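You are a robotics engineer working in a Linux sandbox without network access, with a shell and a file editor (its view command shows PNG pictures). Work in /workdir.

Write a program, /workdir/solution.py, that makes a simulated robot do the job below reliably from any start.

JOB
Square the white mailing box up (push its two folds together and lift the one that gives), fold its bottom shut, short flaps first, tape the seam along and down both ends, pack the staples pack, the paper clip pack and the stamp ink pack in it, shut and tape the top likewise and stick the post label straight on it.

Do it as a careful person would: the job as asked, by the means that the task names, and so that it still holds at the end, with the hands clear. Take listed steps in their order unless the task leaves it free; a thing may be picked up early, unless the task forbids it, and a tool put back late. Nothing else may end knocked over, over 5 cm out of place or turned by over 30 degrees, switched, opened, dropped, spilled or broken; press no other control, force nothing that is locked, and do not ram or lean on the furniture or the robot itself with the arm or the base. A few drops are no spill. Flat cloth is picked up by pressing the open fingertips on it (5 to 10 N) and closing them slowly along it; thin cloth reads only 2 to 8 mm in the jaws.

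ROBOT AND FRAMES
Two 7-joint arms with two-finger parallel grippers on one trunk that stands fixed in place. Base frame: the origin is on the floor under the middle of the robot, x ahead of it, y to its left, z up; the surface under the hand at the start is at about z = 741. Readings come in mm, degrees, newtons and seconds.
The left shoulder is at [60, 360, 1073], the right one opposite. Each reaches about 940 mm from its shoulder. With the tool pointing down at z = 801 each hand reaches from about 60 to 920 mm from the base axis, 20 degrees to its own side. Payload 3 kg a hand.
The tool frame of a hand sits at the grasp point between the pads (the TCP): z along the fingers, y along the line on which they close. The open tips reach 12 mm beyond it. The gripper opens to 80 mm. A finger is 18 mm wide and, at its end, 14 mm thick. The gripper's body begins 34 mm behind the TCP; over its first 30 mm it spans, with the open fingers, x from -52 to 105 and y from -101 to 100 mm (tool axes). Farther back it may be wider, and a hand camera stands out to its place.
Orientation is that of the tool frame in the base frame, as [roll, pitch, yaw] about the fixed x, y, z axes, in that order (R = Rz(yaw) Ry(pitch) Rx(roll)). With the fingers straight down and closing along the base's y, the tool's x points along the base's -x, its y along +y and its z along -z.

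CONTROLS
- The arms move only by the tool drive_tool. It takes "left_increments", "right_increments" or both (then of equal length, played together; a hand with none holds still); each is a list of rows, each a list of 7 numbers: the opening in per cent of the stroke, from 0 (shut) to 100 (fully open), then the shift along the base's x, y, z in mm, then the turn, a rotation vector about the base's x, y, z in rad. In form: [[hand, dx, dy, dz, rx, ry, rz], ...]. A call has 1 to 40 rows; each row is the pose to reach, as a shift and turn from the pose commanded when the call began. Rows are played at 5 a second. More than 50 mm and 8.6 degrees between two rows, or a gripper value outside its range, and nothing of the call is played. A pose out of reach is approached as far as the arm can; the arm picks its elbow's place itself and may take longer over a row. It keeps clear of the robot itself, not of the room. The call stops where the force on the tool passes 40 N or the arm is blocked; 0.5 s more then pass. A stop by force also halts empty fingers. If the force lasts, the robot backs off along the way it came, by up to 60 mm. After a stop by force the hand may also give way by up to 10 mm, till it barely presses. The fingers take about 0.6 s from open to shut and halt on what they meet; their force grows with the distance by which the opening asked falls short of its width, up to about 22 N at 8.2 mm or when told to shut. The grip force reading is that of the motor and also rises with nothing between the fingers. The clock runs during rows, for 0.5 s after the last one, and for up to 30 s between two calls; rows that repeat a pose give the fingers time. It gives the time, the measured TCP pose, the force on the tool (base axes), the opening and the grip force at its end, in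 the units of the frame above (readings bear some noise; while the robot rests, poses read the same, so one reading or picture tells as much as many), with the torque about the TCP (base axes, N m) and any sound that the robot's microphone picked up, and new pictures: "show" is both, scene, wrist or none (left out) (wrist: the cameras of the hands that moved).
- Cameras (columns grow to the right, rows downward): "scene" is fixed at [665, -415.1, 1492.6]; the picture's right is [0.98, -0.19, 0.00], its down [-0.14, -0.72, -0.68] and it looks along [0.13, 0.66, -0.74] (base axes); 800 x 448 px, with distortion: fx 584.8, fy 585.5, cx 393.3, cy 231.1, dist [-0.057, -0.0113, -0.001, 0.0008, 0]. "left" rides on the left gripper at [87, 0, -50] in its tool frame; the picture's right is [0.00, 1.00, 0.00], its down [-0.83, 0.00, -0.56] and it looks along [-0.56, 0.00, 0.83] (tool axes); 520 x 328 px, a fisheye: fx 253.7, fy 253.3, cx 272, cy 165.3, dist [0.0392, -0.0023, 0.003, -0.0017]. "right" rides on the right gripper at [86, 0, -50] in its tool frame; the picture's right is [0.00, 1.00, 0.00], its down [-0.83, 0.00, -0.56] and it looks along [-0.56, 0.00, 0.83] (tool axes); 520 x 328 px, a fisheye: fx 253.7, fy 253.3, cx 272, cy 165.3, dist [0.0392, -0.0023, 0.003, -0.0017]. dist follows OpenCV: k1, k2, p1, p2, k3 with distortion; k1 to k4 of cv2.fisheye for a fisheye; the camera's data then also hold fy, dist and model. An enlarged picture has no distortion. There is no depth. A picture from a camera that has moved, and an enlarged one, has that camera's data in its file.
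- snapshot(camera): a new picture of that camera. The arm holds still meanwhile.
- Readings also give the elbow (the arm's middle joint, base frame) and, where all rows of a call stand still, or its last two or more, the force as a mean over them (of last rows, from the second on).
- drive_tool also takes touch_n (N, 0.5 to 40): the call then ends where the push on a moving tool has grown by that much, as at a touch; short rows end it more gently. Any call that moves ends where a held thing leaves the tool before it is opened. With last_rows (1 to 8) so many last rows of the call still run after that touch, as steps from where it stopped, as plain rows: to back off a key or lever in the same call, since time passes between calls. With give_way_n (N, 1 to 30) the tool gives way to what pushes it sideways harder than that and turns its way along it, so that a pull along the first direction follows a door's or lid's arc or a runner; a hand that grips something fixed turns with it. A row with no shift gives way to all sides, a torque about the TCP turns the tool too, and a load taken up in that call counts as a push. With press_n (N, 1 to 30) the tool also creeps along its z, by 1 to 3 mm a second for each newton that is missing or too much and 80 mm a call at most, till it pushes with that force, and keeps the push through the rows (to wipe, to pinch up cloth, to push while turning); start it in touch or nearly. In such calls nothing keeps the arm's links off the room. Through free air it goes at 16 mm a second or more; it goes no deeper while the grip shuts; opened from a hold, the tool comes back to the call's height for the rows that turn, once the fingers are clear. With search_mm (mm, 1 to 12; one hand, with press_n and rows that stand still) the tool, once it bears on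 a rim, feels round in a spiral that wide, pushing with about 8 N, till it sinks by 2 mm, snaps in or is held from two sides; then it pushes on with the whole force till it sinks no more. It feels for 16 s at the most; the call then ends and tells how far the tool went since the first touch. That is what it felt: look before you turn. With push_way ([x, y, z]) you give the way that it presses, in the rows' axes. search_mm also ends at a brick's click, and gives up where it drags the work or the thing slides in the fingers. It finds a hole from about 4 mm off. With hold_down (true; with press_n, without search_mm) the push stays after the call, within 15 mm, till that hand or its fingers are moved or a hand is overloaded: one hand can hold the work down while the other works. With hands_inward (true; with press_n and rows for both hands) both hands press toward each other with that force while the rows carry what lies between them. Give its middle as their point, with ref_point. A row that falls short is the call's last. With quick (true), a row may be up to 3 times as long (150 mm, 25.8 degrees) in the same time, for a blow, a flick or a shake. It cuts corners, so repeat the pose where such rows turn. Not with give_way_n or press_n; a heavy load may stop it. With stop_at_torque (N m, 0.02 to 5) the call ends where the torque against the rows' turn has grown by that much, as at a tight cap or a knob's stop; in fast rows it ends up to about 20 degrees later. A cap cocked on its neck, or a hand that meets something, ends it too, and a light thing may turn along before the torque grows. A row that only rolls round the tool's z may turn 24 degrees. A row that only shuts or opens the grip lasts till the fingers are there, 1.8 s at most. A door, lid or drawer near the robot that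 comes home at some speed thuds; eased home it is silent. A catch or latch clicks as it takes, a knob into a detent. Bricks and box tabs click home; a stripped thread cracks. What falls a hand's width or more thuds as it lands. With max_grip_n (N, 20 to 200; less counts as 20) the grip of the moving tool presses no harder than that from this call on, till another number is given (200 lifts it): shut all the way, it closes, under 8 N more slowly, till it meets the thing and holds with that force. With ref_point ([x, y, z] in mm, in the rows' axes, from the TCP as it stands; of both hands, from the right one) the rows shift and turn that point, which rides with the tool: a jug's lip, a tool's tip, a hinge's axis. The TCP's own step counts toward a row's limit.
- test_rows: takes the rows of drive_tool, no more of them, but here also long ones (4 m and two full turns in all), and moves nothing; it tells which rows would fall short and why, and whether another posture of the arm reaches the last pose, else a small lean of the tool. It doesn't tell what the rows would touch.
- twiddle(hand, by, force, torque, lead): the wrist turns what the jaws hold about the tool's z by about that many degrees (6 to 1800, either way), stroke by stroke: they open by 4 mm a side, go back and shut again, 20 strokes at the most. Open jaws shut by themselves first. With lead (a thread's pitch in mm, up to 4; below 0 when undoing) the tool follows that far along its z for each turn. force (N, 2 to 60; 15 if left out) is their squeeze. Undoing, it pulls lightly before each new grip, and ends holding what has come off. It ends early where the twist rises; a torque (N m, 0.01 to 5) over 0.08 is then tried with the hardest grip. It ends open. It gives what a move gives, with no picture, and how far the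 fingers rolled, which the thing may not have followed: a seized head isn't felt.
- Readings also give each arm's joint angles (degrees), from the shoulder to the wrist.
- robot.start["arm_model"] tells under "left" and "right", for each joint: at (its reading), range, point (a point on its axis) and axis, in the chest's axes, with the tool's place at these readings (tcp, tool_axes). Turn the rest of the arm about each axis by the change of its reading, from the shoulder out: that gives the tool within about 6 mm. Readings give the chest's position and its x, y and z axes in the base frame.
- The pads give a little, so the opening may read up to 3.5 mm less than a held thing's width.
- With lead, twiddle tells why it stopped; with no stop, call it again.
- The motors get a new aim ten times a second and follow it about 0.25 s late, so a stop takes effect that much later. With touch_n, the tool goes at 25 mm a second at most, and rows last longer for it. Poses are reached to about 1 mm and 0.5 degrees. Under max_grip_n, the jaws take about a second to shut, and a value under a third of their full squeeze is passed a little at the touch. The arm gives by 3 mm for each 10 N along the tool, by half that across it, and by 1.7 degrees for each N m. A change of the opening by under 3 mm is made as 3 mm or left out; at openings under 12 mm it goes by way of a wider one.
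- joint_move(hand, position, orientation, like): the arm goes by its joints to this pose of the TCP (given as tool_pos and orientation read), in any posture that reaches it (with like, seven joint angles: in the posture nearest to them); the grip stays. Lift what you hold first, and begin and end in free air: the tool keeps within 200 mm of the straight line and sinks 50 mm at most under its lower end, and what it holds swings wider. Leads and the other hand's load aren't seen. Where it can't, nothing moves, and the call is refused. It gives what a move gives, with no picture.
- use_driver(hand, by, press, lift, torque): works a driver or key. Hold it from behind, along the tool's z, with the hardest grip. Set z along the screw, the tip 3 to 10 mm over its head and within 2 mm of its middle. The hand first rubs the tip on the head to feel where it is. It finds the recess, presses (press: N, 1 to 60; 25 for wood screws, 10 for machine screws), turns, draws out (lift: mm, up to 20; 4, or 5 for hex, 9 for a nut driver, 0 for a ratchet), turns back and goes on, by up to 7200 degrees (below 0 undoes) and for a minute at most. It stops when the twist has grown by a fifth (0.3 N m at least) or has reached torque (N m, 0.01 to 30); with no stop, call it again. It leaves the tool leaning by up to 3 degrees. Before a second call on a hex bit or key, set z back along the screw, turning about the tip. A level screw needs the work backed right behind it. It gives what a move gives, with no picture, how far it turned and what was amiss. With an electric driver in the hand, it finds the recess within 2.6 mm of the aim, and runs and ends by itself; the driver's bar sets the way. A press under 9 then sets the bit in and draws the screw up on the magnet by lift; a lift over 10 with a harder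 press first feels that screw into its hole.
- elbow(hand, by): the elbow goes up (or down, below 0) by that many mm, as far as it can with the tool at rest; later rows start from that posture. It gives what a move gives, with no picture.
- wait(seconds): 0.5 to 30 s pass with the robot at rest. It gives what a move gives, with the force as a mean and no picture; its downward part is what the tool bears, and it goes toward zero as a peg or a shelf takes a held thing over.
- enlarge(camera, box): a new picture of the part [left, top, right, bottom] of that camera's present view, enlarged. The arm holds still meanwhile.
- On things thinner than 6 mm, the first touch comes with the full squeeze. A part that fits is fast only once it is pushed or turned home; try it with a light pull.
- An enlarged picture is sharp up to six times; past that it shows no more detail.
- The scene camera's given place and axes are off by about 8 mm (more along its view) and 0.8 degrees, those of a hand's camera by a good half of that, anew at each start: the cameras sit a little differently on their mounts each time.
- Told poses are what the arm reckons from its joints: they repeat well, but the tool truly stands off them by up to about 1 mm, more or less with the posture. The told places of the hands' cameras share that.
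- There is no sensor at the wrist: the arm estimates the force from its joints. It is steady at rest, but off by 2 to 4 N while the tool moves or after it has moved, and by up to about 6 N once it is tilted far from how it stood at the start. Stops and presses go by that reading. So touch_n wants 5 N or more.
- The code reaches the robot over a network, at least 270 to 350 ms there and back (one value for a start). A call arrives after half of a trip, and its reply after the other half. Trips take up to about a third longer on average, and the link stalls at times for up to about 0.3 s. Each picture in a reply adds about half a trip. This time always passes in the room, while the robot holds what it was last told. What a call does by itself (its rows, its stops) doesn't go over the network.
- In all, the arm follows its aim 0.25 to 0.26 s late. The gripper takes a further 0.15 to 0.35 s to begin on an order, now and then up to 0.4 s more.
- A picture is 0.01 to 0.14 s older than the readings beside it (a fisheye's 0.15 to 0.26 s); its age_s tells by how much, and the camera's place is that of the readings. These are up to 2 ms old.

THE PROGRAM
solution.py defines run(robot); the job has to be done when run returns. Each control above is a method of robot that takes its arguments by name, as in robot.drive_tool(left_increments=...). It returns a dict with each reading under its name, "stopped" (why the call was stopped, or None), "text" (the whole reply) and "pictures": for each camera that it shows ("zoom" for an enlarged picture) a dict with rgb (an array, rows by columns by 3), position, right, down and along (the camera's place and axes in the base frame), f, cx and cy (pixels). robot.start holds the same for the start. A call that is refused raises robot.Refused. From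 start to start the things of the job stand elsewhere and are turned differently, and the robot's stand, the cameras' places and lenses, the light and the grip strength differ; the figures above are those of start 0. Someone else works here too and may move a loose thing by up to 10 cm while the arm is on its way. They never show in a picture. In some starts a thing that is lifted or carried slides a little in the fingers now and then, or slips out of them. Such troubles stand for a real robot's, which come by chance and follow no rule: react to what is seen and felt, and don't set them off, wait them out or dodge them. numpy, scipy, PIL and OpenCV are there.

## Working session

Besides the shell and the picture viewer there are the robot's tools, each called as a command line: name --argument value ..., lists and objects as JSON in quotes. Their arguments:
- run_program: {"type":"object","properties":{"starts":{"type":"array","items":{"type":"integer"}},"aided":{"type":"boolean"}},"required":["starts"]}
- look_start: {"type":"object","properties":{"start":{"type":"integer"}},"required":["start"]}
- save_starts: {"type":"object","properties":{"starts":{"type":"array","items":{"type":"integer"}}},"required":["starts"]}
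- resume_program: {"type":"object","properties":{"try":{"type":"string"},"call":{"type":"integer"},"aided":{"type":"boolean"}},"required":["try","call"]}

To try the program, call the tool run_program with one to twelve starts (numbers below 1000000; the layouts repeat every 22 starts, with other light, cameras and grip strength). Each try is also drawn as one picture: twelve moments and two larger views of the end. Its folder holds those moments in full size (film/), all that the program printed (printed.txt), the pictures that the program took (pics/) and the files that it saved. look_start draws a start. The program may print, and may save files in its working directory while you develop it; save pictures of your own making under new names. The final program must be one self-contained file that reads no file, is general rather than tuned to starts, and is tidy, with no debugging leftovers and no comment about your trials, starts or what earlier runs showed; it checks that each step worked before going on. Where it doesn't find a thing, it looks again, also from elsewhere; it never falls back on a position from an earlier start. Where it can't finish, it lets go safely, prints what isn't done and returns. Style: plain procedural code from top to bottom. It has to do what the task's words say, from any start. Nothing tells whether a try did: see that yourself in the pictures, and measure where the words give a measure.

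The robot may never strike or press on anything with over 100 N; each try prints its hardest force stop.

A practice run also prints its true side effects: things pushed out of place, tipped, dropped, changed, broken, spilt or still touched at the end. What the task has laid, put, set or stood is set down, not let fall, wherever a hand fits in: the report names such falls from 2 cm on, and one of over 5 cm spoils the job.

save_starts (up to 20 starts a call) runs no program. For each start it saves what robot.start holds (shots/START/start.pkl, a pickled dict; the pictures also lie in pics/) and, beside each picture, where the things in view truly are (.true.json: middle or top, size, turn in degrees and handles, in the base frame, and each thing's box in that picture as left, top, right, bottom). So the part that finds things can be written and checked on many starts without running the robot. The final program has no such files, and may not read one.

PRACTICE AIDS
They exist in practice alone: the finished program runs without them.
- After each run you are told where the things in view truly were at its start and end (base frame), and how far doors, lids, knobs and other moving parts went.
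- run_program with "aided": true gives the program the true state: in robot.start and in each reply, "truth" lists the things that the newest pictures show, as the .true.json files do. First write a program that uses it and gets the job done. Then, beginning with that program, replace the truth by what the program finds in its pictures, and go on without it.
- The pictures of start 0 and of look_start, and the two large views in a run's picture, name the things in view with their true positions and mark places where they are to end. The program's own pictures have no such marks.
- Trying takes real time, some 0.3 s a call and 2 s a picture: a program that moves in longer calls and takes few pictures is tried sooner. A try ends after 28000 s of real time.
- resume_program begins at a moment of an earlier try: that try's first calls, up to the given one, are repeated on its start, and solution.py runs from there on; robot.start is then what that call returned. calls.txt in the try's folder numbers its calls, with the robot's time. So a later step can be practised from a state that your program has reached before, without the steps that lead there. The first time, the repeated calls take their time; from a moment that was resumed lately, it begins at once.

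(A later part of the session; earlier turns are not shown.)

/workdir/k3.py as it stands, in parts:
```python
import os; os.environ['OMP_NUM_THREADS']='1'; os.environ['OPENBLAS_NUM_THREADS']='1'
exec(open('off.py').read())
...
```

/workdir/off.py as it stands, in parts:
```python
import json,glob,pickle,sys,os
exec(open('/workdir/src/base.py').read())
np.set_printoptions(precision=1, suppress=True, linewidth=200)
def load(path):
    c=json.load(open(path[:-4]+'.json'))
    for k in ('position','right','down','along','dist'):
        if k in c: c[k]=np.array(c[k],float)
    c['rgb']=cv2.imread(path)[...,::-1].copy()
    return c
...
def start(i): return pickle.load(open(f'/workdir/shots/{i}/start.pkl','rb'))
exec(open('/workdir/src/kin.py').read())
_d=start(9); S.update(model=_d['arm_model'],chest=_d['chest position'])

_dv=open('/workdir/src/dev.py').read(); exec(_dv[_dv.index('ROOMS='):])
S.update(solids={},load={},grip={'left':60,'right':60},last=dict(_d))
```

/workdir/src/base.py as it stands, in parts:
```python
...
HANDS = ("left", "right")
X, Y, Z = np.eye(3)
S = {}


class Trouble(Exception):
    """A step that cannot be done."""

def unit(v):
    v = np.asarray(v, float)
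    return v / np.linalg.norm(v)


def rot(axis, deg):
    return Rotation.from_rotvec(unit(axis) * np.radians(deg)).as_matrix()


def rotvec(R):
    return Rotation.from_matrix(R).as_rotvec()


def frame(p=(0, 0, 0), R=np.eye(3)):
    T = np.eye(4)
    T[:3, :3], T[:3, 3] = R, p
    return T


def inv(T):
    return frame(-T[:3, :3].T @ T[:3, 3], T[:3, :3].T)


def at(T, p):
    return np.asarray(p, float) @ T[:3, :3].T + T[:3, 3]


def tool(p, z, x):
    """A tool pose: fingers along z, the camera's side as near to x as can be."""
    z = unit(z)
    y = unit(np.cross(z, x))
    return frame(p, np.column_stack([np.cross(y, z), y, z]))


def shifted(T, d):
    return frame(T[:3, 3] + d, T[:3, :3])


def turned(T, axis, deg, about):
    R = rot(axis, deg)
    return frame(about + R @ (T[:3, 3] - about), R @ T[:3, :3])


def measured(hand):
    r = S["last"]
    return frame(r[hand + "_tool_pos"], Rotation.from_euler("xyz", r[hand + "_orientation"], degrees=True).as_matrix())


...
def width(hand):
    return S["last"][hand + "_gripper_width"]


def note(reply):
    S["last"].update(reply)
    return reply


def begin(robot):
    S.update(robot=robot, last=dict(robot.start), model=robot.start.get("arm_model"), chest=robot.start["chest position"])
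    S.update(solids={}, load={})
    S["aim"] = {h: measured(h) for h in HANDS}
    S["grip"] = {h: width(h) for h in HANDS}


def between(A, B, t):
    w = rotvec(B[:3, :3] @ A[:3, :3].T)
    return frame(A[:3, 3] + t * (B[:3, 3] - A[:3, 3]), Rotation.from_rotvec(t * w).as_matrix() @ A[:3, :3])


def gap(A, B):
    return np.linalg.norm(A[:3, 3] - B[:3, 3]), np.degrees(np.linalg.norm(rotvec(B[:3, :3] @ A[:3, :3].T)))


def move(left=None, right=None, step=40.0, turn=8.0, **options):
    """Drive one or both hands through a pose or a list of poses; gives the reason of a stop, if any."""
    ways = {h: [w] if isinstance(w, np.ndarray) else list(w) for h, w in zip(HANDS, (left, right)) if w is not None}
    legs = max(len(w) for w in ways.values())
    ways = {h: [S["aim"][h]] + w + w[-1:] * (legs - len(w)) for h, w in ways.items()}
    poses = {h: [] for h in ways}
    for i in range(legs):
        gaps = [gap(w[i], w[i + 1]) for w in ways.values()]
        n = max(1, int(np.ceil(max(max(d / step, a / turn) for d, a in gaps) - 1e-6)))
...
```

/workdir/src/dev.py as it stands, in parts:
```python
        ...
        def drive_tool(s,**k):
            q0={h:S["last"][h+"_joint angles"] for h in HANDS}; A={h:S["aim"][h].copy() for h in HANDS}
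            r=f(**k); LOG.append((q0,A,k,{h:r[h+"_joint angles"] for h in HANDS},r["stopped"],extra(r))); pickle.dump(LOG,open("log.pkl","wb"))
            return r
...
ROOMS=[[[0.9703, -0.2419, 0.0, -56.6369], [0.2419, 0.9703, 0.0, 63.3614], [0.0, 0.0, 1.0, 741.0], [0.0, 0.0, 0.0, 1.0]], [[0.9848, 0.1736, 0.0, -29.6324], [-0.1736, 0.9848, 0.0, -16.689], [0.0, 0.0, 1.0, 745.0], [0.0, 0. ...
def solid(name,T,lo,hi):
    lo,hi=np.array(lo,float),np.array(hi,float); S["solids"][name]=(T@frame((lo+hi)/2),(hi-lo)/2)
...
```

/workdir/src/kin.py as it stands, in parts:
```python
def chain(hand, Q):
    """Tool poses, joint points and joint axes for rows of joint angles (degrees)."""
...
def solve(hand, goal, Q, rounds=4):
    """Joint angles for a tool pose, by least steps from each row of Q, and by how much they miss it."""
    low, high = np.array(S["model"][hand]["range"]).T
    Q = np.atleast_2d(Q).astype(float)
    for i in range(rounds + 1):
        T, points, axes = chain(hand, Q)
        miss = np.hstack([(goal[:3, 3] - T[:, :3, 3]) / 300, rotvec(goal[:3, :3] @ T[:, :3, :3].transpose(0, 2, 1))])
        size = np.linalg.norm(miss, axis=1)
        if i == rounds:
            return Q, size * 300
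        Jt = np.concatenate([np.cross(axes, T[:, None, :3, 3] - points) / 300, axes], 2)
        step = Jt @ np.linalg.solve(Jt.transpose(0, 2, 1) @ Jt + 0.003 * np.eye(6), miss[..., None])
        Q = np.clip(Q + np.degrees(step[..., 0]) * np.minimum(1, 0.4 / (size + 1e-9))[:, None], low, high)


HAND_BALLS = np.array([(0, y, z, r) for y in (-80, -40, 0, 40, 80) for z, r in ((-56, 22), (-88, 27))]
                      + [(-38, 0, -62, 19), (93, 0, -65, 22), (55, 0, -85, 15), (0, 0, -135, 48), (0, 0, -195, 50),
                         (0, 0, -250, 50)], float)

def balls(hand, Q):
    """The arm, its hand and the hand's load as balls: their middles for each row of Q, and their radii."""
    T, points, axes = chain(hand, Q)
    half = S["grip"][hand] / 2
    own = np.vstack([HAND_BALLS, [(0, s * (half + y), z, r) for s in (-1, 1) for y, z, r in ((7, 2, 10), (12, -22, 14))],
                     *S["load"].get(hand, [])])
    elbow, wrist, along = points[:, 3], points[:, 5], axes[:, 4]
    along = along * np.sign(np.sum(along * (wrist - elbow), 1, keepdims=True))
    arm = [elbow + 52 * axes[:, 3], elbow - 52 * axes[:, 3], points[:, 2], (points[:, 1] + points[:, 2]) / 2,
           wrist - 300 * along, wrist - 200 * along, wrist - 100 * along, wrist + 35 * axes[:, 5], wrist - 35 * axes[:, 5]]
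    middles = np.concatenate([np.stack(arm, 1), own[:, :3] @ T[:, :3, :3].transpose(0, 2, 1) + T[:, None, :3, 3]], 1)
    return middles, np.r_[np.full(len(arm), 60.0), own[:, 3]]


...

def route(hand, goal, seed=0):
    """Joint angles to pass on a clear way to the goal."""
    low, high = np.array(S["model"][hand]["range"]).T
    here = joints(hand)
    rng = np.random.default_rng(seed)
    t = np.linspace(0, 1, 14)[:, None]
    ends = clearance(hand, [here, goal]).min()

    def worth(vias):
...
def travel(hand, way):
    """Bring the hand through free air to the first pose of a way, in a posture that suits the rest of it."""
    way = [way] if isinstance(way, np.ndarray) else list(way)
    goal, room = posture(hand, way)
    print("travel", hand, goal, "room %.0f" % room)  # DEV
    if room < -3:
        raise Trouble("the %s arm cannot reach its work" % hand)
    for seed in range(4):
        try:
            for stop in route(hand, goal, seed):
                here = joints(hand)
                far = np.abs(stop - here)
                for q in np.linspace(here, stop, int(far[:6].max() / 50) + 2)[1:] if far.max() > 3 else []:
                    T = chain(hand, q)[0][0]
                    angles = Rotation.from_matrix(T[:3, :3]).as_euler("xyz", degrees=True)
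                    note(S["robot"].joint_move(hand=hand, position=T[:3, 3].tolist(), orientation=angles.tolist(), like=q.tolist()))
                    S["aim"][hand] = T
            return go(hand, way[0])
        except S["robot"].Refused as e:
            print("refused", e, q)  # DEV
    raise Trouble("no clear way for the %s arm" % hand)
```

resume_program --try "046_start9" --call 196 --aided true

```text
start 9: the program ran to its end; ended at 481 s after 36 calls; force stops 0; side effects: ct label is still touched; picture: runs/050_start9/film.png
truly, at the start (base frame, mm): white mailing box middle [712.0, 3.0, 740.0], turned -101.0 degrees; staples pack middle [779.0, 320.0, 764.0], turned -85.0 degrees; white mailing box inside top [669.0, 11.0, 817.0], turned -101.0 degrees; paper clip pack middle [869.0, 321.0, 762.0], turned -95.0 degrees; stamp ink pack middle [826.0, 226.0, 765.0], turned -1.0 degrees; post label middle [850.0, -333.0, 814.0], turned -92.0 degrees; white mailing box back bottom flap middle [597.0, -127.0, 750.0], turned to 0.0 degrees (shut 90.0, open 0.0); white mailing box back wall middle [684.0, -144.0, 750.0], turned to 178.0 degrees (shut 90.0, open 0.0); red tape gun middle [636.0, -424.0, 768.0], turned -84.0 degrees; white mailing box back top flap middle [771.0, -161.0, 750.0], turned to 0.0 degrees (shut 90.0, open 0.0); white mailing box left bottom flap middle [636.0, 54.0, 747.0], turned to 0.0 degrees (shut 90.0, open 0.0); white mailing box front bottom flap middle [625.0, 20.0, 740.0], turned to 0.0 degrees (shut 90.0, open 0.0); label feeder middle [883.0, -334.0, 776.0], turned -92.0 degrees; white mailing box left wall middle [719.0, 37.0, 747.0], turned to 2.0 degrees (shut 90.0, open 0.0); order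 board middle [825.0, 281.0, 743.0], turned -89.0 degrees
truly, at the end (base frame, mm): white mailing box middle [662.0, 62.0, 865.0], turned -180.0 degrees; staples pack middle [779.0, 320.0, 764.0], turned -85.0 degrees; white mailing box inside top [662.0, -15.0, 910.0], turned -180.0 degrees; paper clip pack middle [869.0, 321.0, 762.0], turned -95.0 degrees; stamp ink pack middle [826.0, 226.0, 765.0], turned -1.0 degrees; post label middle [661.0, 28.0, 918.0], turned -89.0 degrees; white mailing box left bottom flap middle [733.0, -13.0, 906.0], turned to 98.7 degrees (shut 90.0, open 0.0); white mailing box front bottom flap middle [662.0, 24.0, 915.0], turned to 90.5 degrees (shut 90.0, open 0.0); white mailing box right bottom flap middle [585.0, -17.0, 906.0], turned to 98.3 degrees (shut 90.0, open 0.0); white mailing box left wall middle [771.0, -14.0, 865.0], turned to 87.4 degrees (shut 90.0, open 0.0); white mailing box back bottom flap middle [656.0, -53.0, 916.0], turned to 90.4 degrees (shut 90.0, open 0.0); white mailing box right wall middle [547.0, -15.0, 865.0], turned to 87.4 degrees (shut 90.0, open 0.0); white mailing box back wall middle [656.0, -91.0, 865.0], turned to 92.6 degrees (shut 90.0, open 0.0); white mailing box left top flap middle [771.0, -14.0, 780.0], turned to 0.0 degrees (shut 90.0, open 0.0); white mailing box front top flap middle [662.0, 62.0, 776.0], turned to 0.4 degrees (shut 90.0, open 0.0); order board middle [825.0, 281.0, 743.0], turned -89.0 degrees
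truly, parts that move: white mailing box back bottom flap turns from 90 (shut) to 0 (open) degrees: 0 at the start, 0 to 90.5 on the way, 90.4 at the end; white mailing box back wall turns from 90 (shut) to 0 (open) degrees: 178 at the start, 92.6 to 178 on the way, 92.6 at the end; white mailing box back top flap turns from 90 (shut) to 0 (open) degrees: 0 at the start, 0 to 0.9 on the way, 0.9 at the end; white mailing box left bottom flap turns from 90 (shut) to 0 (open) degrees: 0 at the start, 0 to 98.7 on the way, 98.7 at the end; white mailing box front bottom flap turns from 90 (shut) to 0 (open) degrees: 0 at the start, 0 to 90.5 on the way, 90.5 at the end; white mailing box left wall turns from 90 (shut) to 0 (open) degrees: 2 at the start, 2 to 87.4 on the way, 87.4 at the end; white mailing box front top flap turns from 90 (shut) to 0 (open) degrees: 0.2 at the start, 0.2 to 0.5 on the way, 0.4 at the end; white mailing box left top flap turns from 90 (shut) to 0 (open) degrees: 0 at the start, 0 to 0 on the way, 0 at the end
travel right [ -52.    54.8   56.9  108.4 -142.4   29.8   15.4] room 14
shut [0.3 0.6 0.3] [-4.7  0.9 -1.5] 0.2 [53.   0.2  9.7] -92.0 0 [814.0, 834.0] 
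up [0.3 0.5 0. ] [-1.5 -0.8 -0.6] 0.2 [ 8.  -0.4 93.7] -92.0 43 [875.0, 941.0] 
travel right [-23.   43.9  73.5 104.8 -89.6  57.9  -3.6] room 46
down [ 0.2  0.9 -0.1] [-0.1  0.5  2.6] 0.2 [ 7.  0. 13.] -89.0 2 [917.0, 943.0] 
25 0 60 [-0.4]
25 -20 52 [13.6]
25 -40 40 [20.9]
35 0 60 [11.7]
35 -20 51 [29.8]
35 -40 34 [28.6]
42 0 58 [16.4]
42 -20 51 [35.9]
42 -40 29 [35.7]
travel left [  -4.    39.8   24.2   82.2   21.8   65.2 -104.7] room 36
press [-0.1  0.4 15.5] [-0.7  0.3  3.2] 0.2 [ 7.  0. 13.] -89.0 0 [917.0, 943.0] 
open [-0.1  0.6 16.2] [-1.1 -0.7  0.2] 10.2 [ 5.  0. 11.] -89.0 0 [917.0, 939.0] 
4 [ 0.2  0.4 15.9] [-1.8  0.4 -0.6] 10.2 [ 5.  0. 11.] -89.0 0 [917.0, 939.0] 
8 [-0.1  0.1 16.7] [-0.5 -0.3  0. ] 10.2 [ 5.  0. 11.] -89.0 0 [917.0, 940.0] 
12 [-0.1  0.2 15.7] [-0.6 -0.7  0.1] 10.2 [ 5.  0. 11.] -89.0 0 [917.0, 939.0] 
20 [ 0.   0.  15.8] [-0.8 -0.6  0.4] 10.2 [2. 0. 1.] -89.0 0 [917.0, 918.0] 
35 [ 0.1  0.1 15.7] [-1.6 -0.6 -0.7] 10.2 [2. 0. 1.] -89.0 0 [917.0, 918.0]
```

```bash
cd /workdir && python3 tile.py -c 4 -w 400 right left; tail -26 runs/050*/calls.txt | tr '\n' ';'
```

```text
/workdir/runs/050_start9 12
207 442.1 s drive_tool;208 442.5 s snapshot;209 446.6 s drive_tool;210 447.0 s snapshot;211 449.5 s joint_move;212 450.6 s drive_tool;213 456.8 s drive_tool;214 457.1 s snapshot;215 460.1 s joint_move;216 461.1 s drive_tool;217 465.0 s drive_tool;218 465.3 s snapshot;219 465.9 s snapshot;220 467.7 s drive_tool;221 468.1 s snapshot;222 470.5 s drive_tool;223 470.9 s snapshot;224 472.4 s drive_tool;225 472.8 s snapshot;226 474.2 s drive_tool;227 474.6 s snapshot;228 476.5 s drive_tool;229 476.9 s snapshot;230 479.5 s drive_tool;231 479.9 s snapshot;232 480.5 s snapshot;
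```

View /workdir/v/a.png

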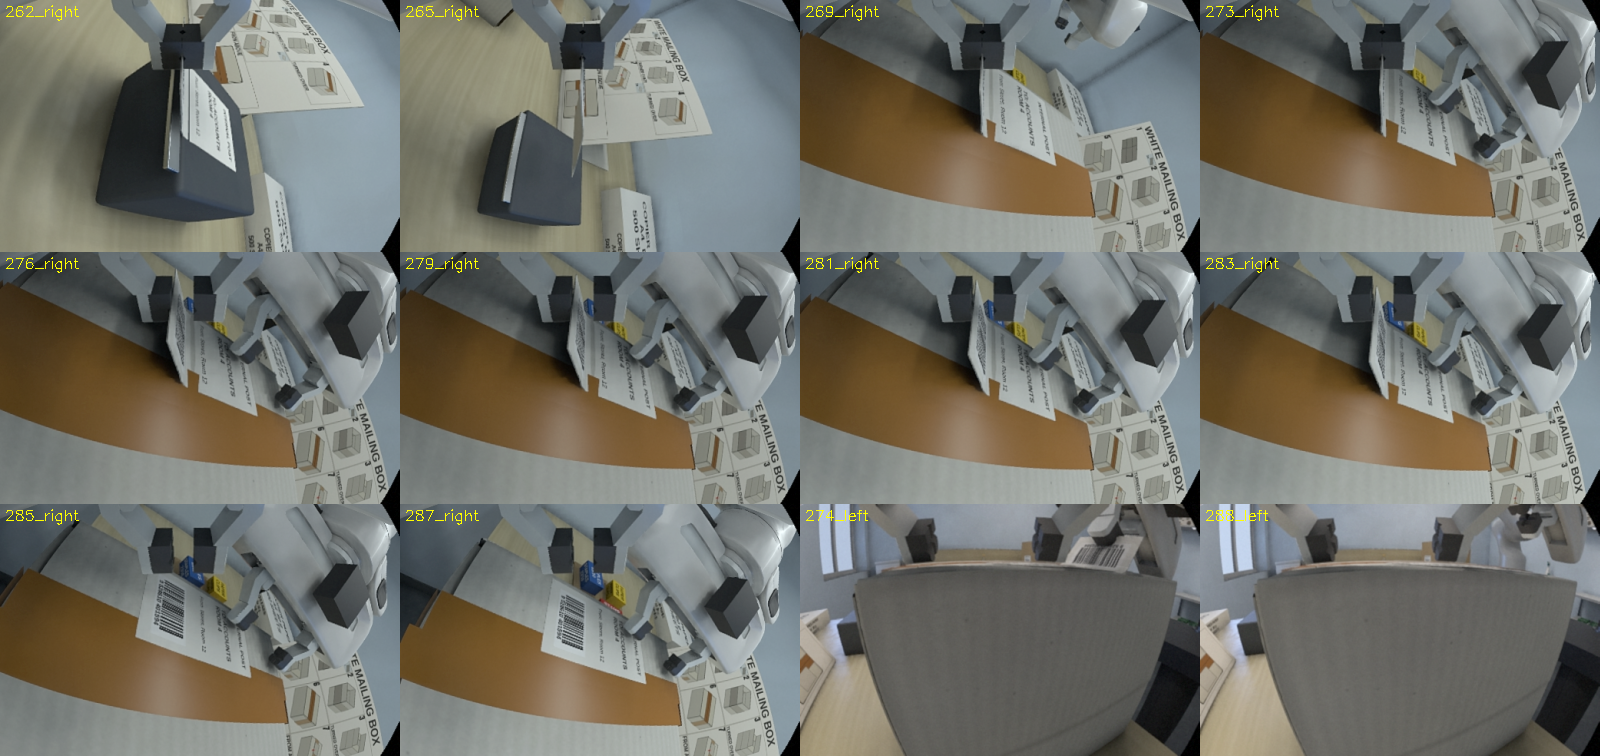

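```bash
cd /workdir
mkdir -p p && cat > p/3ways.py <<'E'


def finger(hand, point, lean, spot, camera):
    """A hand that leans out to its own side, with a spot of its own at a point (ahead, outward, up)."""
    out = SIDE[hand] * Y
    T = tool(0 * Z, -out * sin(lean) - Z * cos(lean), camera[0] * X + camera[1] * (out * cos(lean) - Z * sin(lean)))
    return shifted(T, np.multiply(point, [1, SIDE[hand], 1]) - at(T, spot))


def opening_ways():
    """Push the folds together and raise the right one; the origin lies under the wall that stays on the table."""
    def near(push, lean=0, up=1):
        return finger("left", (0, HALF_L - push + 18 * cos(lean), up), lean, TIP, (0, 1))

    def far(angle, push, up=0):
        return finger("right", (0, HALF_L + 150 * cos(angle) - push, up + max(1, 150 * sin(angle) - 4 - angle / 20)), 0, TIP, (0, -1))

    stages = ((0, -10, 0), (0, 13, 0), (6, 13, 0), (12, 10, 0), (20, 7, 0), (30, 5, 0), (40, 4, 0), (50, 3, 6), (60, 2, 14),
              (72, 1, 24), (60, 1, 14), (50, 0, 6), (40, 0, 0), (30, -1, 0), (22, -4, 0), (20, -15, 0))
    return {"left": [near(-10, 0, 80)] + [near(push, lean) for angle, push, lean in stages] + [near(-15, 0, 120)],
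            "right": [far(0, -10, 80)] + [far(angle, push) for angle, push, lean in stages] + [far(20, -25, 100)]}


def corner(hand, angle, out, up, lean=20):
    """The jaws, 40 mm open, astride the upper fold of the lying tube whose side wall stands at that angle."""
    point = (0, HALF_L + 150 * cos(angle) + out - 37.6, 150 * sin(angle) + 6 + up)
    return finger(hand, point, lean, (0, -20 * SIDE[hand], 12), (-1, 0))


def squaring_ways(start):
    """Raise the side wall from its angle to upright against the left hand, then lean it over to its stop."""
    def near(push, lean, up=1):
        return finger("left", (0, HALF_L - push + 18 * cos(lean), up), lean, TIP, (0, 1))

    stages = [(start, 15, 2, 0, -6)] + [k for k in (
        (30, -3, 2, 0, 2), (40, -4, 2, 0, 2), (50, -4, 2, 6, 2), (60, -3, 1, 14, 2), (70, -2, -2, 22, 2), (78, -2, -9, 27, 2),
        (84, -1, -11, 27, -6), (90, 0, -11, 27, -14)) if k[0] > start + 2]
    return {"left": [near(-6, 0, 70)] + [near(k[4], k[3]) for k in stages] + [near(-50, 27, 50), near(-190, 15, 210)],
            "right": [corner("right", start, 15, 60)] + [corner("right", *k[:3]) for k in stages]}


def leaning_way():
    return [corner("right", *k) for k in ((100, 1, -10, 18), (110, 2, -7, 10), (120, 3, -5, 3), (130, 3, -3, 0), (138, 3, -3, 0))]


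def rolling_ways(half, before, after, first, shift=np.eye(4)):
    """Clamp the box between both hands and tip it a quarter turn away; the clamp's height goes from before to after."""
    def clamp(hand, angle, out, up):
        T = turned(finger(hand, (0, half + out, 0), 75, TIP, (0, -1)), Y, first + angle, 0 * Z)
        return between(np.eye(4), shift, angle / 90) @ shifted(T, (before * cos(angle) + after * sin(angle) + up) * Z)

    stages = [(0, 50, 30), (0, 20, 0), (0, -5, 0)] + [(a, -5, 6) for a in range(0, 91, 6)] + [(90, -5, 0), (90, 20, 0), (90, 50, 40)]
    return {hand: [clamp(hand, *k) for k in stages] for hand in HANDS}


def short_flap_ways(rim, angle):
    """Each hand's inner finger folds a short flap in and on, down into the box, to that angle."""
    points = ((-45, 100), (-25, 48), (0, 42), (15, 28), (24, 10), (26, -5), (26, -18), (20, -28), (35 * sin(angle), 35 * cos(angle)),
              (24, -24), (28, -5), (26, 20), (5, 90))
    return {hand: [finger(hand, (0, HALF_L + 1.5 - d, rim - 3.5 + h), 15, (0, -40 * SIDE[hand], 12), (-1, 0)) for d, h in points]
            for hand in HANDS}


def long_flap_ways(rim, start):
    """Push both long flaps from outside, from their angle down to shut, and let them rise again."""
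    def push(hand, angle, r, off):
        point = (0, HALF_W + 1.5 - r * sin(angle) + off * cos(angle), rim + r * cos(angle) + off * sin(angle))
        return finger(hand, point, max(62, 12 - angle), (-9 if angle > -20 else 9, 0, 12), (0, -1))

    start = min(start, 20)
    stages = [(start, 50, 14)] + [(a, 50 - max(a, 0) / 9, 1.5 - max(a, 0) / 30) for a in range(-60, 91, 15) if a > start]
    stages += [(70, 42, 1.5), (50, 45, 1.5), (20, 50, 10), (20, 70, 50)]
    return {hand: [shifted(push(hand, *stages[0]), 50 * SIDE[hand] * Y)] + [push(hand, *k) for k in stages] for hand in HANDS}


def spreading_ways(rim, angle):
    """Pull both long flaps outward from inside, to that angle, and let them rise again."""
    def pull(hand, a, r, off):
        return finger(hand, (0, HALF_W + 1.5 + r * sin(a) - off * cos(a), rim + r * cos(a) + off * sin(a)), 15, TIP, (0, 1))

    out = [(a, 48, 0) for a in np.linspace(15, angle, 7)]
    return {hand: [pull(hand, *k) for k in [(0, 105, 20), (0, 48, 20)] + out + out[-2:0:-1] + [(10, 105, 0)]] for hand in HANDS}


def holding_ways(top):
    """The left hand on the shut flaps: first astride the seam, then at the left edge."""
    astride = [tool((-50, 0, top + 13.4 + h), rot(Y, -10) @ -Z, -X) for h in (85, 50, -14)]
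    return astride, [finger("left", (0, y, top + h), 25, TIP, (0, 1)) for y, h in ((150, 50), (71, 20), (71, -14))]


def taping_way(top):
    """The gun's poses: up the far end and over the first part of the seam, then on and down the near end."""
    def gun(x, z, tilt):
        u = X * sin(tilt) - Z * cos(tilt)
        return frame((x, 0, top + z), np.column_stack([u, np.cross(-Y, u), -Y]))

    end = HALF_L + 3
    first = [(end + 20, 50, 5), (end + 28, 15, 0), (end + 28, -58, 0), (end + 6, -58, 0)]
    first += [(end + r * cos(a), r * sin(a), 0) for a, r in ((0, 6), (30, 8), (60, 8), (90, 7))] + [(36, 6, 0)]
    second = [(-40, 6, 6), (10 - end, 7, 8)]
    second += [(-end - r * cos(a), r * sin(a), t) for a, r, t in ((90, 8, 12), (67, 9, 25), (45, 10, 40), (22, 9, 52), (0, 7, 58))]
    second += [(-end - 6, -56, 58), (-end - 6, -56, 45)]
    cut = [(-end - 6, -56, t) for t in (39, 35, 31)]
    return [[gun(*k) for k in part] for part in (first, second, cut, [(-end - 45, -56, 40), (-end - 45, 40, 20)])]


def label_pinch(x, z, slope, ahead=0):
    """The right jaws, one above the other, pointing along x and down; the point lies so far ahead of their tips."""
    T = tool(0 * Z, rot(Y, slope) @ X, -Y)
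    return shifted(T, (x, 0, z) - at(T, (0, 0, 12 + ahead)))


def labelling_ways(top):
    """The right hand lays the label from its far end back, the left one pins that end down."""
    spot = frame((0, LABEL_SIDE, top))
    lay = [spot @ label_pinch(49 - 66 * cos(a), 66 * sin(a), 50, 20.5) for a in range(60, -1, -10)]
    pin = spot @ frame((33, 18, 0), rot(Z, -20)) @ finger("left", (0, 0, 0), 35, (9, -32, 12), (0, 1))
    return {"left": [shifted(pin, d) for d in ((0, 60, 45), 15 * Z, -7 * Z)], "right": [shifted(lay[0], 50 * Z)] + lay}
E
python3 - <<'E'
s=open('/workdir/src/base.py').read()
s=s.replace('''X, Y, Z = np.eye(3)
S = {}
''','''SIDE = {"left": 1, "right": -1}
X, Y, Z = np.eye(3)
TIP = (9, 0, 12)                                  # the fingertips' edge on the camera's side
HALF_L, HALF_W, HALF_H, FLAP = 110, 75.5, 50.5, 75    # the box: inside length and width, long flaps' hinges, flaps
LABEL_SIDE = 42                                   # from the seam to the label's middle
S = {}                                            # all that is known of the robot and the room
''')
s=s.replace('''def unit(v):''','''def sin(deg):
    return np.sin(np.radians(deg))


def cos(deg):
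    return np.cos(np.radians(deg))


def heading(v):
    return np.degrees(np.arctan2(v[1], v[0]))


def unit(v):''')
s=s[:s.index('def move(')]+'''def pieces(ways, step, turn):
    """Cut ways that are played together into rows of at most that step and turn."""
    legs = max(len(w) for w in ways)
    ways = [w + w[-1:] * (legs - len(w)) for w in ways]
    rows = [[] for w in ways]
    for i in range(legs - 1):
        n = max(1, int(np.ceil(np.max([np.divide(gap(w[i], w[i + 1]), (step, turn)) for w in ways]) - 1e-6)))
        for w, row in zip(ways, rows):
            row += [between(w[i], w[i + 1], (k + 1) / n) for k in range(n)]
    return rows


def move(ways, step=30.0, turn=6.0, **options):
    """Drive one or both hands through their lists of poses; gives all that the robot told meanwhile."""
    poses = dict(zip(ways, pieces([[S["aim"][hand]] + list(w) for hand, w in ways.items()], step, turn)))
    told = ""
    for first in range(0, max(map(len, poses.values())), 40):
        rows = {}
        for hand in ways:
            A, part = S["aim"][hand], poses[hand][first:first + 40]
            rows[hand + "_increments"] = [np.r_[np.clip(S["grip"][hand] / 0.8, 0, 100), T[:3, 3] - A[:3, 3],
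                                                rotvec(T[:3, :3] @ A[:3, :3].T)].tolist() for T in part]
        reply = note(S["robot"].drive_tool(**rows, **options))
        told += reply["text"]
        S["aim"].update({hand: poses[hand][first:first + 40][-1] for hand in ways})
        short = "out of reach" in told or "would meet" in told
        if reply["stopped"] or short:
            S["aim"].update({hand: measured(hand) for hand in (HANDS if reply["stopped"] else ways)})
            if short or "touch_n" not in options:
                raise Trouble(reply["stopped"] or "a hand fell short of its way")
            break
    return told


def go(hand, *poses, **options):
    return move({hand: poses}, **options)


def part(ways, first, last=None):
    return {hand: way[first:last] or way[-1:] for hand, way in ways.items()}


def placed(F, ways):
    return {hand: [F @ T for T in way] for hand, way in ways.items()}


def grip(hand, mm):
    if abs(S["grip"][hand] - mm) > 1:
        S["grip"][hand] = mm
        go(hand, S["aim"][hand])
    return width(hand)


def wait(seconds):
    note(S["robot"].wait(seconds=seconds))


def touch_down(hand, depth):
    """Lower the hand till it touches; gives its pose there."""
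    go(hand, shifted(S["aim"][hand], -depth * Z), step=2, touch_n=6)
    if not S["last"]["stopped"]:
        raise Trouble("the %s hand felt nothing under it" % hand)
    return measured(hand)
'''
open('/workdir/p/1base.py','w').write(s)
k=open('/workdir/src/kin.py').read()
k=k.replace('goal[:3, 3] - T[:, :3, 3]) / 300, rotvec(goal[:3, :3] @','goal[..., :3, 3] - T[:, :3, 3]) / 300, rotvec(goal[..., :3, :3] @')
a=k.index('def balls('); b=k.index('def route(')
k=k[:a]+'''def hand_balls(hand):
    half = S["grip"][hand] / 2
    fingers = [(0, s * (half + y), z, r) for s in (-1, 1) for y, z, r in ((7, 2, 10), (12, -22, 14))]
    return np.vstack([HAND_BALLS, fingers, *S["load"].get(hand, [])])


def balls(hand, Q):
    """The arm, its hand and the hand's load as balls: their middles for each row of Q, and their radii."""
    T, points, axes = chain(hand, Q)
    own = hand_balls(hand)
    elbow, wrist, along = points[:, 3], points[:, 5], axes[:, 4]
    along = along * np.sign(np.sum(along * (wrist - elbow), 1, keepdims=True))
    arm = [elbow + 52 * axes[:, 3], elbow - 52 * axes[:, 3], points[:, 2], (points[:, 1] + points[:, 2]) / 2,
           wrist - 300 * along, wrist - 200 * along, wrist - 100 * along, wrist + 35 * axes[:, 5], wrist - 35 * axes[:, 5]]
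    middles = np.concatenate([np.stack(arm, 1), own[:, :3] @ T[:, :3, :3].transpose(0, 2, 1) + T[:, None, :3, 3]], 1)
    return middles, np.r_[np.full(len(arm), 60.0), own[:, 3]]


def block(T, low, high):
    """A cuboid, as the frame at its middle and its half sizes."""
    return T @ frame(np.add(low, high) / 2), np.subtract(high, low) / 2


def distance(P, blocks):
    """From each point to the nearest of the blocks; below zero inside one."""
    least = np.full(np.shape(P)[:-1], 1e3)
    for T, half in blocks:
        d = np.abs(at(inv(T), P)) - half
        least = np.minimum(least, np.linalg.norm(np.maximum(d, 0), axis=-1) + np.minimum(d.max(-1), 0))
    return least


def solids(*without):
    return [b for name, blocks in S["solids"].items() if name not in without for b in blocks]


def clearance(hand, Q):
    """For each row of Q, the least distance to the things of the room and to the other arm."""
    other = HANDS[hand == "left"]
    (P, r), (P2, r2) = balls(hand, Q), balls(other, joints(other))
    apart = (cdist(P.reshape(-1, 3), P2[0]) - r2).min(1).reshape(len(P), -1) - 10
    return (np.minimum(distance(P, solids()), apart) - r).min(1)


def joints(hand):
    return np.array(S["last"][hand + "_joint angles"], float)


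def postures(hand, way, places, blocks, count):
    """For each place of a way, joint angles from which to begin it, and the room that the arm keeps along it."""
    low, high = np.array(S["model"][hand]["range"]).T
    share = np.random.default_rng(0).uniform([.3, .55, .25, .4, .15, .25, .1], [.7, .85, .75, .75, .85, .7, .9], (count - 1, 7))
    Q = np.tile(np.vstack([joints(hand), low + (high - low) * share]), (len(places), 1))
    F = np.repeat(places, count, axis=0)
    first = Q = solve(hand, F @ way[0], Q, 30)[0]
    room = np.full(len(Q), 1e3)
    for T in pieces([way[:1] + way], 60, 12)[0]:
        Q, miss = solve(hand, F @ T, Q, 3)
        P, r = balls(hand, Q)
        room = np.minimum.reduce([room, np.minimum(Q - low, high - Q).min(1), Q[:, 3] - 27, np.where(miss > 1, -miss, 1e3),
                                  ((distance(P[:, :9], blocks) - r[:9]).min(1) - 5) / 2.5])
    return first.reshape(-1, count, 7), room.reshape(-1, count)


def posture(hand, way):
    """The joint angles at the first pose from which the arm follows the way with most room, and that room."""
    (first,), (room,) = postures(hand, way, [np.eye(4)], solids(), 80)
    best = np.argmax(np.minimum(room, 15 + 0.3 * (np.minimum(room, 35) - 15)) - 0.02 * np.linalg.norm(first - joints(hand), axis=1))
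    return first[best], room[best]


'''+k[b:]
k=k.replace('    way = [way] if isinstance(way, np.ndarray) else list(way)\n','')
open('/workdir/p/2kin.py','w').write(k)
E
cat > o2.py <<'E'
import os; os.environ['OMP_NUM_THREADS']='1'; os.environ['OPENBLAS_NUM_THREADS']='1'
import json,glob,pickle,sys,time
for f in sorted(glob.glob('/workdir/p/[0-9]*.py')): exec(compile(open(f).read(),f,'exec'))
np.set_printoptions(precision=1, suppress=True, linewidth=200)
_o=open('/workdir/off.py').read(); exec(_o[_o.index('def load'):_o.index("exec(open('/workdir/src/kin")])
_dv=open('/workdir/src/dev.py').read(); exec(_dv[_dv.index('ROOMS='):_dv.index('def solid')])
_d=start(9); S.update(model=_d['arm_model'],chest=_d['chest position'],solids={},load={},grip={'left':60,'right':60},last=dict(_d))
def devroom(i):
    Rm=S["room"]=np.array(ROOMS[i])
    S["solids"]={"table":[block(Rm,[530,-640,-40],[1300,555,0])],"wall":[block(Rm,[-900,540,-800],[1500,900,1500])]}
    return Rm
E
cat > k4.py <<'E'
exec(open('o2.py').read())
from multiprocessing import Pool
HG=tool([-182,33,0],-Z,-X)
def thin(w): return w[::2]+w[-1:]
def deep():
    out=[]
    for top in (178,104):
        t=taping_way(top); out.append(("tape%d"%top,"right",[T@HG for T in thin(t[0]+t[1]+t[2])]))
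    a,b=holding_ways(104); out+=[("hold","left",a),("side","left",b)]
    for h in HANDS: out+=[("lab"+h[0],h,thin(labelling_ways(104)[h])),("long"+h[0],h,thin(long_flap_ways(102.5,-60)[h])),("roll"+h[0],h,thin(rolling_ways(78.5,126,114,-45)[h])),("roll2"+h[0],h,thin(rolling_ways(78.5,114,75,-60)[h]))]
    return out
def wide():
    out=[("lean","right",leaning_way())]
    for h in HANDS: out+=[("open"+h[0],h,thin(opening_ways()[h])),("sq"+h[0],h,thin(squaring_ways(27)[h])),("up"+h[0],h,thin(rolling_ways(113,95,125.5,-45)[h])),("short"+h[0],h,thin(short_flap_ways(102.5,155)[h]))]
    return out
def f(a):
    i,kind=a; Rm=devroom(i); W=deep() if kind=="deep" else wide()
    C=[(x,y,p) for x in (600,640) for y in (-120,-60,0,60) for p in (-30,-20,-10,0,10)]
    P=[]
    for x,y,p in C:
        c=at(Rm,[x,y,0]); P.append(frame(c,rot(Z,heading(c)+p)))
    R=np.array([postures(h,w,P,solids(),16)[1].max(1) for n,h,w in W])
    s="%s %d mid %d\n"%(kind,i,at(inv(Rm),[640,0,0])[1])
    for k in range(0,20,5):
        s+="  y%4d "%C[k][1]+" | ".join(" ".join("%4d %-7s"%(R[:,j].min(),W[R[:,j].argmin()][0]) for j in range(k+o,k+o+5)) for o in (0,20))+"\n"
    return s
t=time.time()
print("".join(Pool(2).map(f,[(i,k) for k in ("deep","wide") for i in (9,10,8,7,17,21)])),time.time()-t)
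E
python3 k4.py
```

```text
deep 9 mid -18
  y-120 -104 tape178   -4 tape178    8 tape178    5 tape178    6 tape178 |  -96 labl     -31 labl      13 tape178   12 tape178   13 tape178
  y -60  -83 tape178    1 tape178   12 tape178   10 tape178   11 tape178 |  -50 tape178    7 tape178   17 tape178   17 tape178   17 tape178
  y   0  -58 tape178    6 tape178   17 tape178   17 tape178   16 tape178 |  -29 tape178   11 tape178   24 tape178   22 tape104   -6 tape104
  y  60  -21 tape178   11 tape178   17 longl     22 longl     -9 tape104 |    0 tape178   14 longl     16 longl     -7 tape104 -312 tape178
deep 10 mid -284
  y-120   -2 tape178   18 tape178   27 tape104   10 tape104  -46 tape104 |    4 tape178   21 tape104   11 tape104  -47 tape104 -128 tape178
  y -60    5 tape178   22 tape104    6 tape104  -40 tape104 -352 tape178 |    9 tape178   11 tape104  -48 tape104 -158 tape178 -412 tape104
  y   0   11 tape178   -5 tape104  -59 tape178 -330 tape104 -395 tape178 |   -1 tape104  -66 tape104 -313 tape104 -316 tape104 -386 tape104
  y  60 -359 tape104  -95 tape104 -353 tape178 -357 tape178 -436 tape104 |  -77 tape104 -345 tape178 -375 tape104 -491 tape178 -447 tape178
deep 8 mid -136
  y-120  -22 rolll     21 tape178   25 tape104 -283 tape104 -111 tape178 |  -64 labl     -18 labl    -362 tape178 -159 tape104 -277 tape104
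  y -60    4 tape178   20 tape104   11 tape104  -46 tape104 -242 tape178 |  -12 rolll      6 tape104  -42 tape104 -283 tape104 -373 tape104
  y   0    6 tape178   21 tape104  -26 tape104  -73 tape178 -257 tape178 |   11 tape104  -54 tape104 -102 tape104 -400 tape104 -402 tape178
  y  60   10 tape178  -54 tape104  -62 tape178 -341 tape104 -431 tape104 | -348 tape104 -151 tape104 -303 tape104 -376 tape104 -464 tape104
deep 7 mid 115
  y-120 -104 tape178 -120 tape178  -99 tape178 -105 tape104 -202 tape178 | -214 labl    -122 labl     -52 labl     -60 tape178  -65 tape178
  y -60 -116 tape178  -64 tape178   -8 tape178  -54 tape178  -76 tape178 | -120 tape178  -55 labl      -3 labl       0 tape178    0 tape178
  y   0 -129 tape178  -30 tape104    5 tape178    2 tape178    1 tape178 |  -96 tape178   -6 labl       8 tape178    6 tape178    7 tape178
  y  60  -94 tape178    0 tape178   11 tape178    9 tape178    9 tape178 |  -64 tape178    5 tape178   15 tape178   14 tape178   14 tape178
deep 17 mid 98
  y-120 -276 labl    -180 labl    -101 labl     -34 labl       1 tape178 | -442 roll2l  -258 labl    -184 labl     -82 labl     -32 labl   
  y -60 -175 labl     -62 labl      -8 labl       4 tape178    4 tape178 | -261 labl    -158 labl     -56 labl     -11 labl      11 tape178
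  y   0  -91 tape178   -1 labl      10 tape178    8 tape178    8 tape178 | -110 labl     -62 labl      -1 labl      14 tape178   15 tape178
  y  60  -69 tape178    3 tape178   13 longl     13 tape178   13 tape178 |  -39 labl       8 labl      12 longl     15 longl     16 tape104
deep 21 mid 34
  y-120 -205 labl    -104 labl     -39 labl       7 tape178    9 tape178 | -352 labl    -203 labl     -94 labl     -36 labl      11 labl   
  y -60  -73 tape178  -16 labl      12 tape178   11 tape178   12 tape178 | -158 labl     -56 labl     -14 labl      18 tape178   19 tape178
  y   0  -59 tape178    5 tape178   16 tape178   15 tape178   16 tape178 |  -47 rolll     -4 labl      23 tape178   22 tape178   -5 tape104
  y  60  -39 tape178    9 tape178   14 longl     17 longl     12 tape104 |   -3 labl      15 longl     13 longl      9 tape104  -39 tape104
wide 9 mid -18
  y-120  -56 upl       20 sqr       28 sqr       36 upl       37 openr   | -135 upl      -10 upl       26 upl       32 upl       37 upl    
  y -60    9 upl       25 sqr       33 sqr       37 openr     37 openr   |  -36 upl       25 upl       33 upl       35 openr     39 upr    
  y   0   24 upr       28 openr     35 openr     35 openr     30 sql     |    6 upl       27 openr     34 openr     33 openr     35 upr    
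  y  60   19 upl       14 upl       13 upl       17 upl       24 sql     |   16 upl       13 upl       12 upl       16 upl       24 upl    
wide 10 mid -284
  y-120   24 openr     28 openr     31 openr     22 sql       12 sql     |   24 openr     26 openr     30 openr     28 openr     21 sql    
  y -60   23 openr     27 openr     27 sql       17 sql        8 sql     |   22 openr     25 openr     27 openr     25 sql       10 upr    
  y   0   21 openr     24 lean      24 openl     14 sql       -5 upr     |  -15 lean     -13 lean     -10 lean      -7 lean     -52 upr    
  y  60  -51 lean     -23 lean     -28 lean     -23 lean     -65 upr     |  -69 lean     -44 lean     -57 lean     -44 lean    -161 upr    
wide 8 mid -136
  y-120  -38 upl       25 upl       31 openr     30 openr     28 upr     |  -91 upl       -4 upl       28 upl       28 upr       19 upr    
  y -60   15 upl       25 openr     30 openr     29 openr     25 upr     |  -39 upl       23 openr     27 lean      26 upr        8 upr    
  y   0   23 openr     24 openr     28 openr     28 openr     16 sql     |   -3 lean      -1 lean       5 lean       9 lean     -22 upr    
  y  60   16 lean      18 lean      14 upl       13 sql       -6 upr     |  -32 lean     -37 lean     -33 lean     -29 lean     -64 upr    
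wide 7 mid 115
  y-120 -172 upl      -27 upl       11 sqr       17 sqr       27 sqr     | -286 upl      -79 upl        8 upl       25 upl       30 upl    
  y -60  -58 upl        8 sqr       16 sqr       25 sqr       34 sqr     | -119 upl      -24 upl       23 sqr       30 upl       34 upl    
  y   0  -11 upl       15 sqr       23 sqr       32 sqr       40 openr   |  -65 upl       15 upl       29 upl       34 upl       37 openr  
  y  60   12 upl       11 upl       13 upl       19 upl       28 upl     |  -39 upl        9 upl       12 upl       18 upl       27 upl    
wide 17 mid 98
  y-120 -344 upl     -105 upl      -15 upl       22 upl       29 upl     | -359 upl     -283 upl      -55 upl       16 upl       25 upl    
  y -60 -165 upl      -34 upl       22 upl       30 upl       34 upl     | -269 upl     -116 upl        5 upl       25 upl       30 upl    
  y   0  -58 upl       19 upl       30 upl       35 upl       29 sql     | -114 upl      -22 upl       24 upl       31 upl       35 upl    
  y  60   -6 upl       15 upl       12 upl       12 upl        8 sql     |  -63 upl       13 upl       11 upl       12 upl       16 upl    
wide 21 mid 34
  y-120 -206 upl      -71 upl       17 upl       27 upl       33 upl     | -384 upl     -102 upl      -15 upl       22 upl       29 upl    
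  y -60  -77 upl        2 upl       28 upl       33 upl       35 sql     | -112 upl      -35 upl       22 upl       29 upl       33 upl    
  y   0  -22 upl       28 openr     35 upl       36 openr     22 sql     |  -75 upl       14 upl       30 upl       33 openr     34 sql    
  y  60   21 upl       17 upl       13 upl       13 upl       -5 sql     |  -17 upl       15 upl       12 upl       12 upl       17 upl    
 15.532793045043945
```

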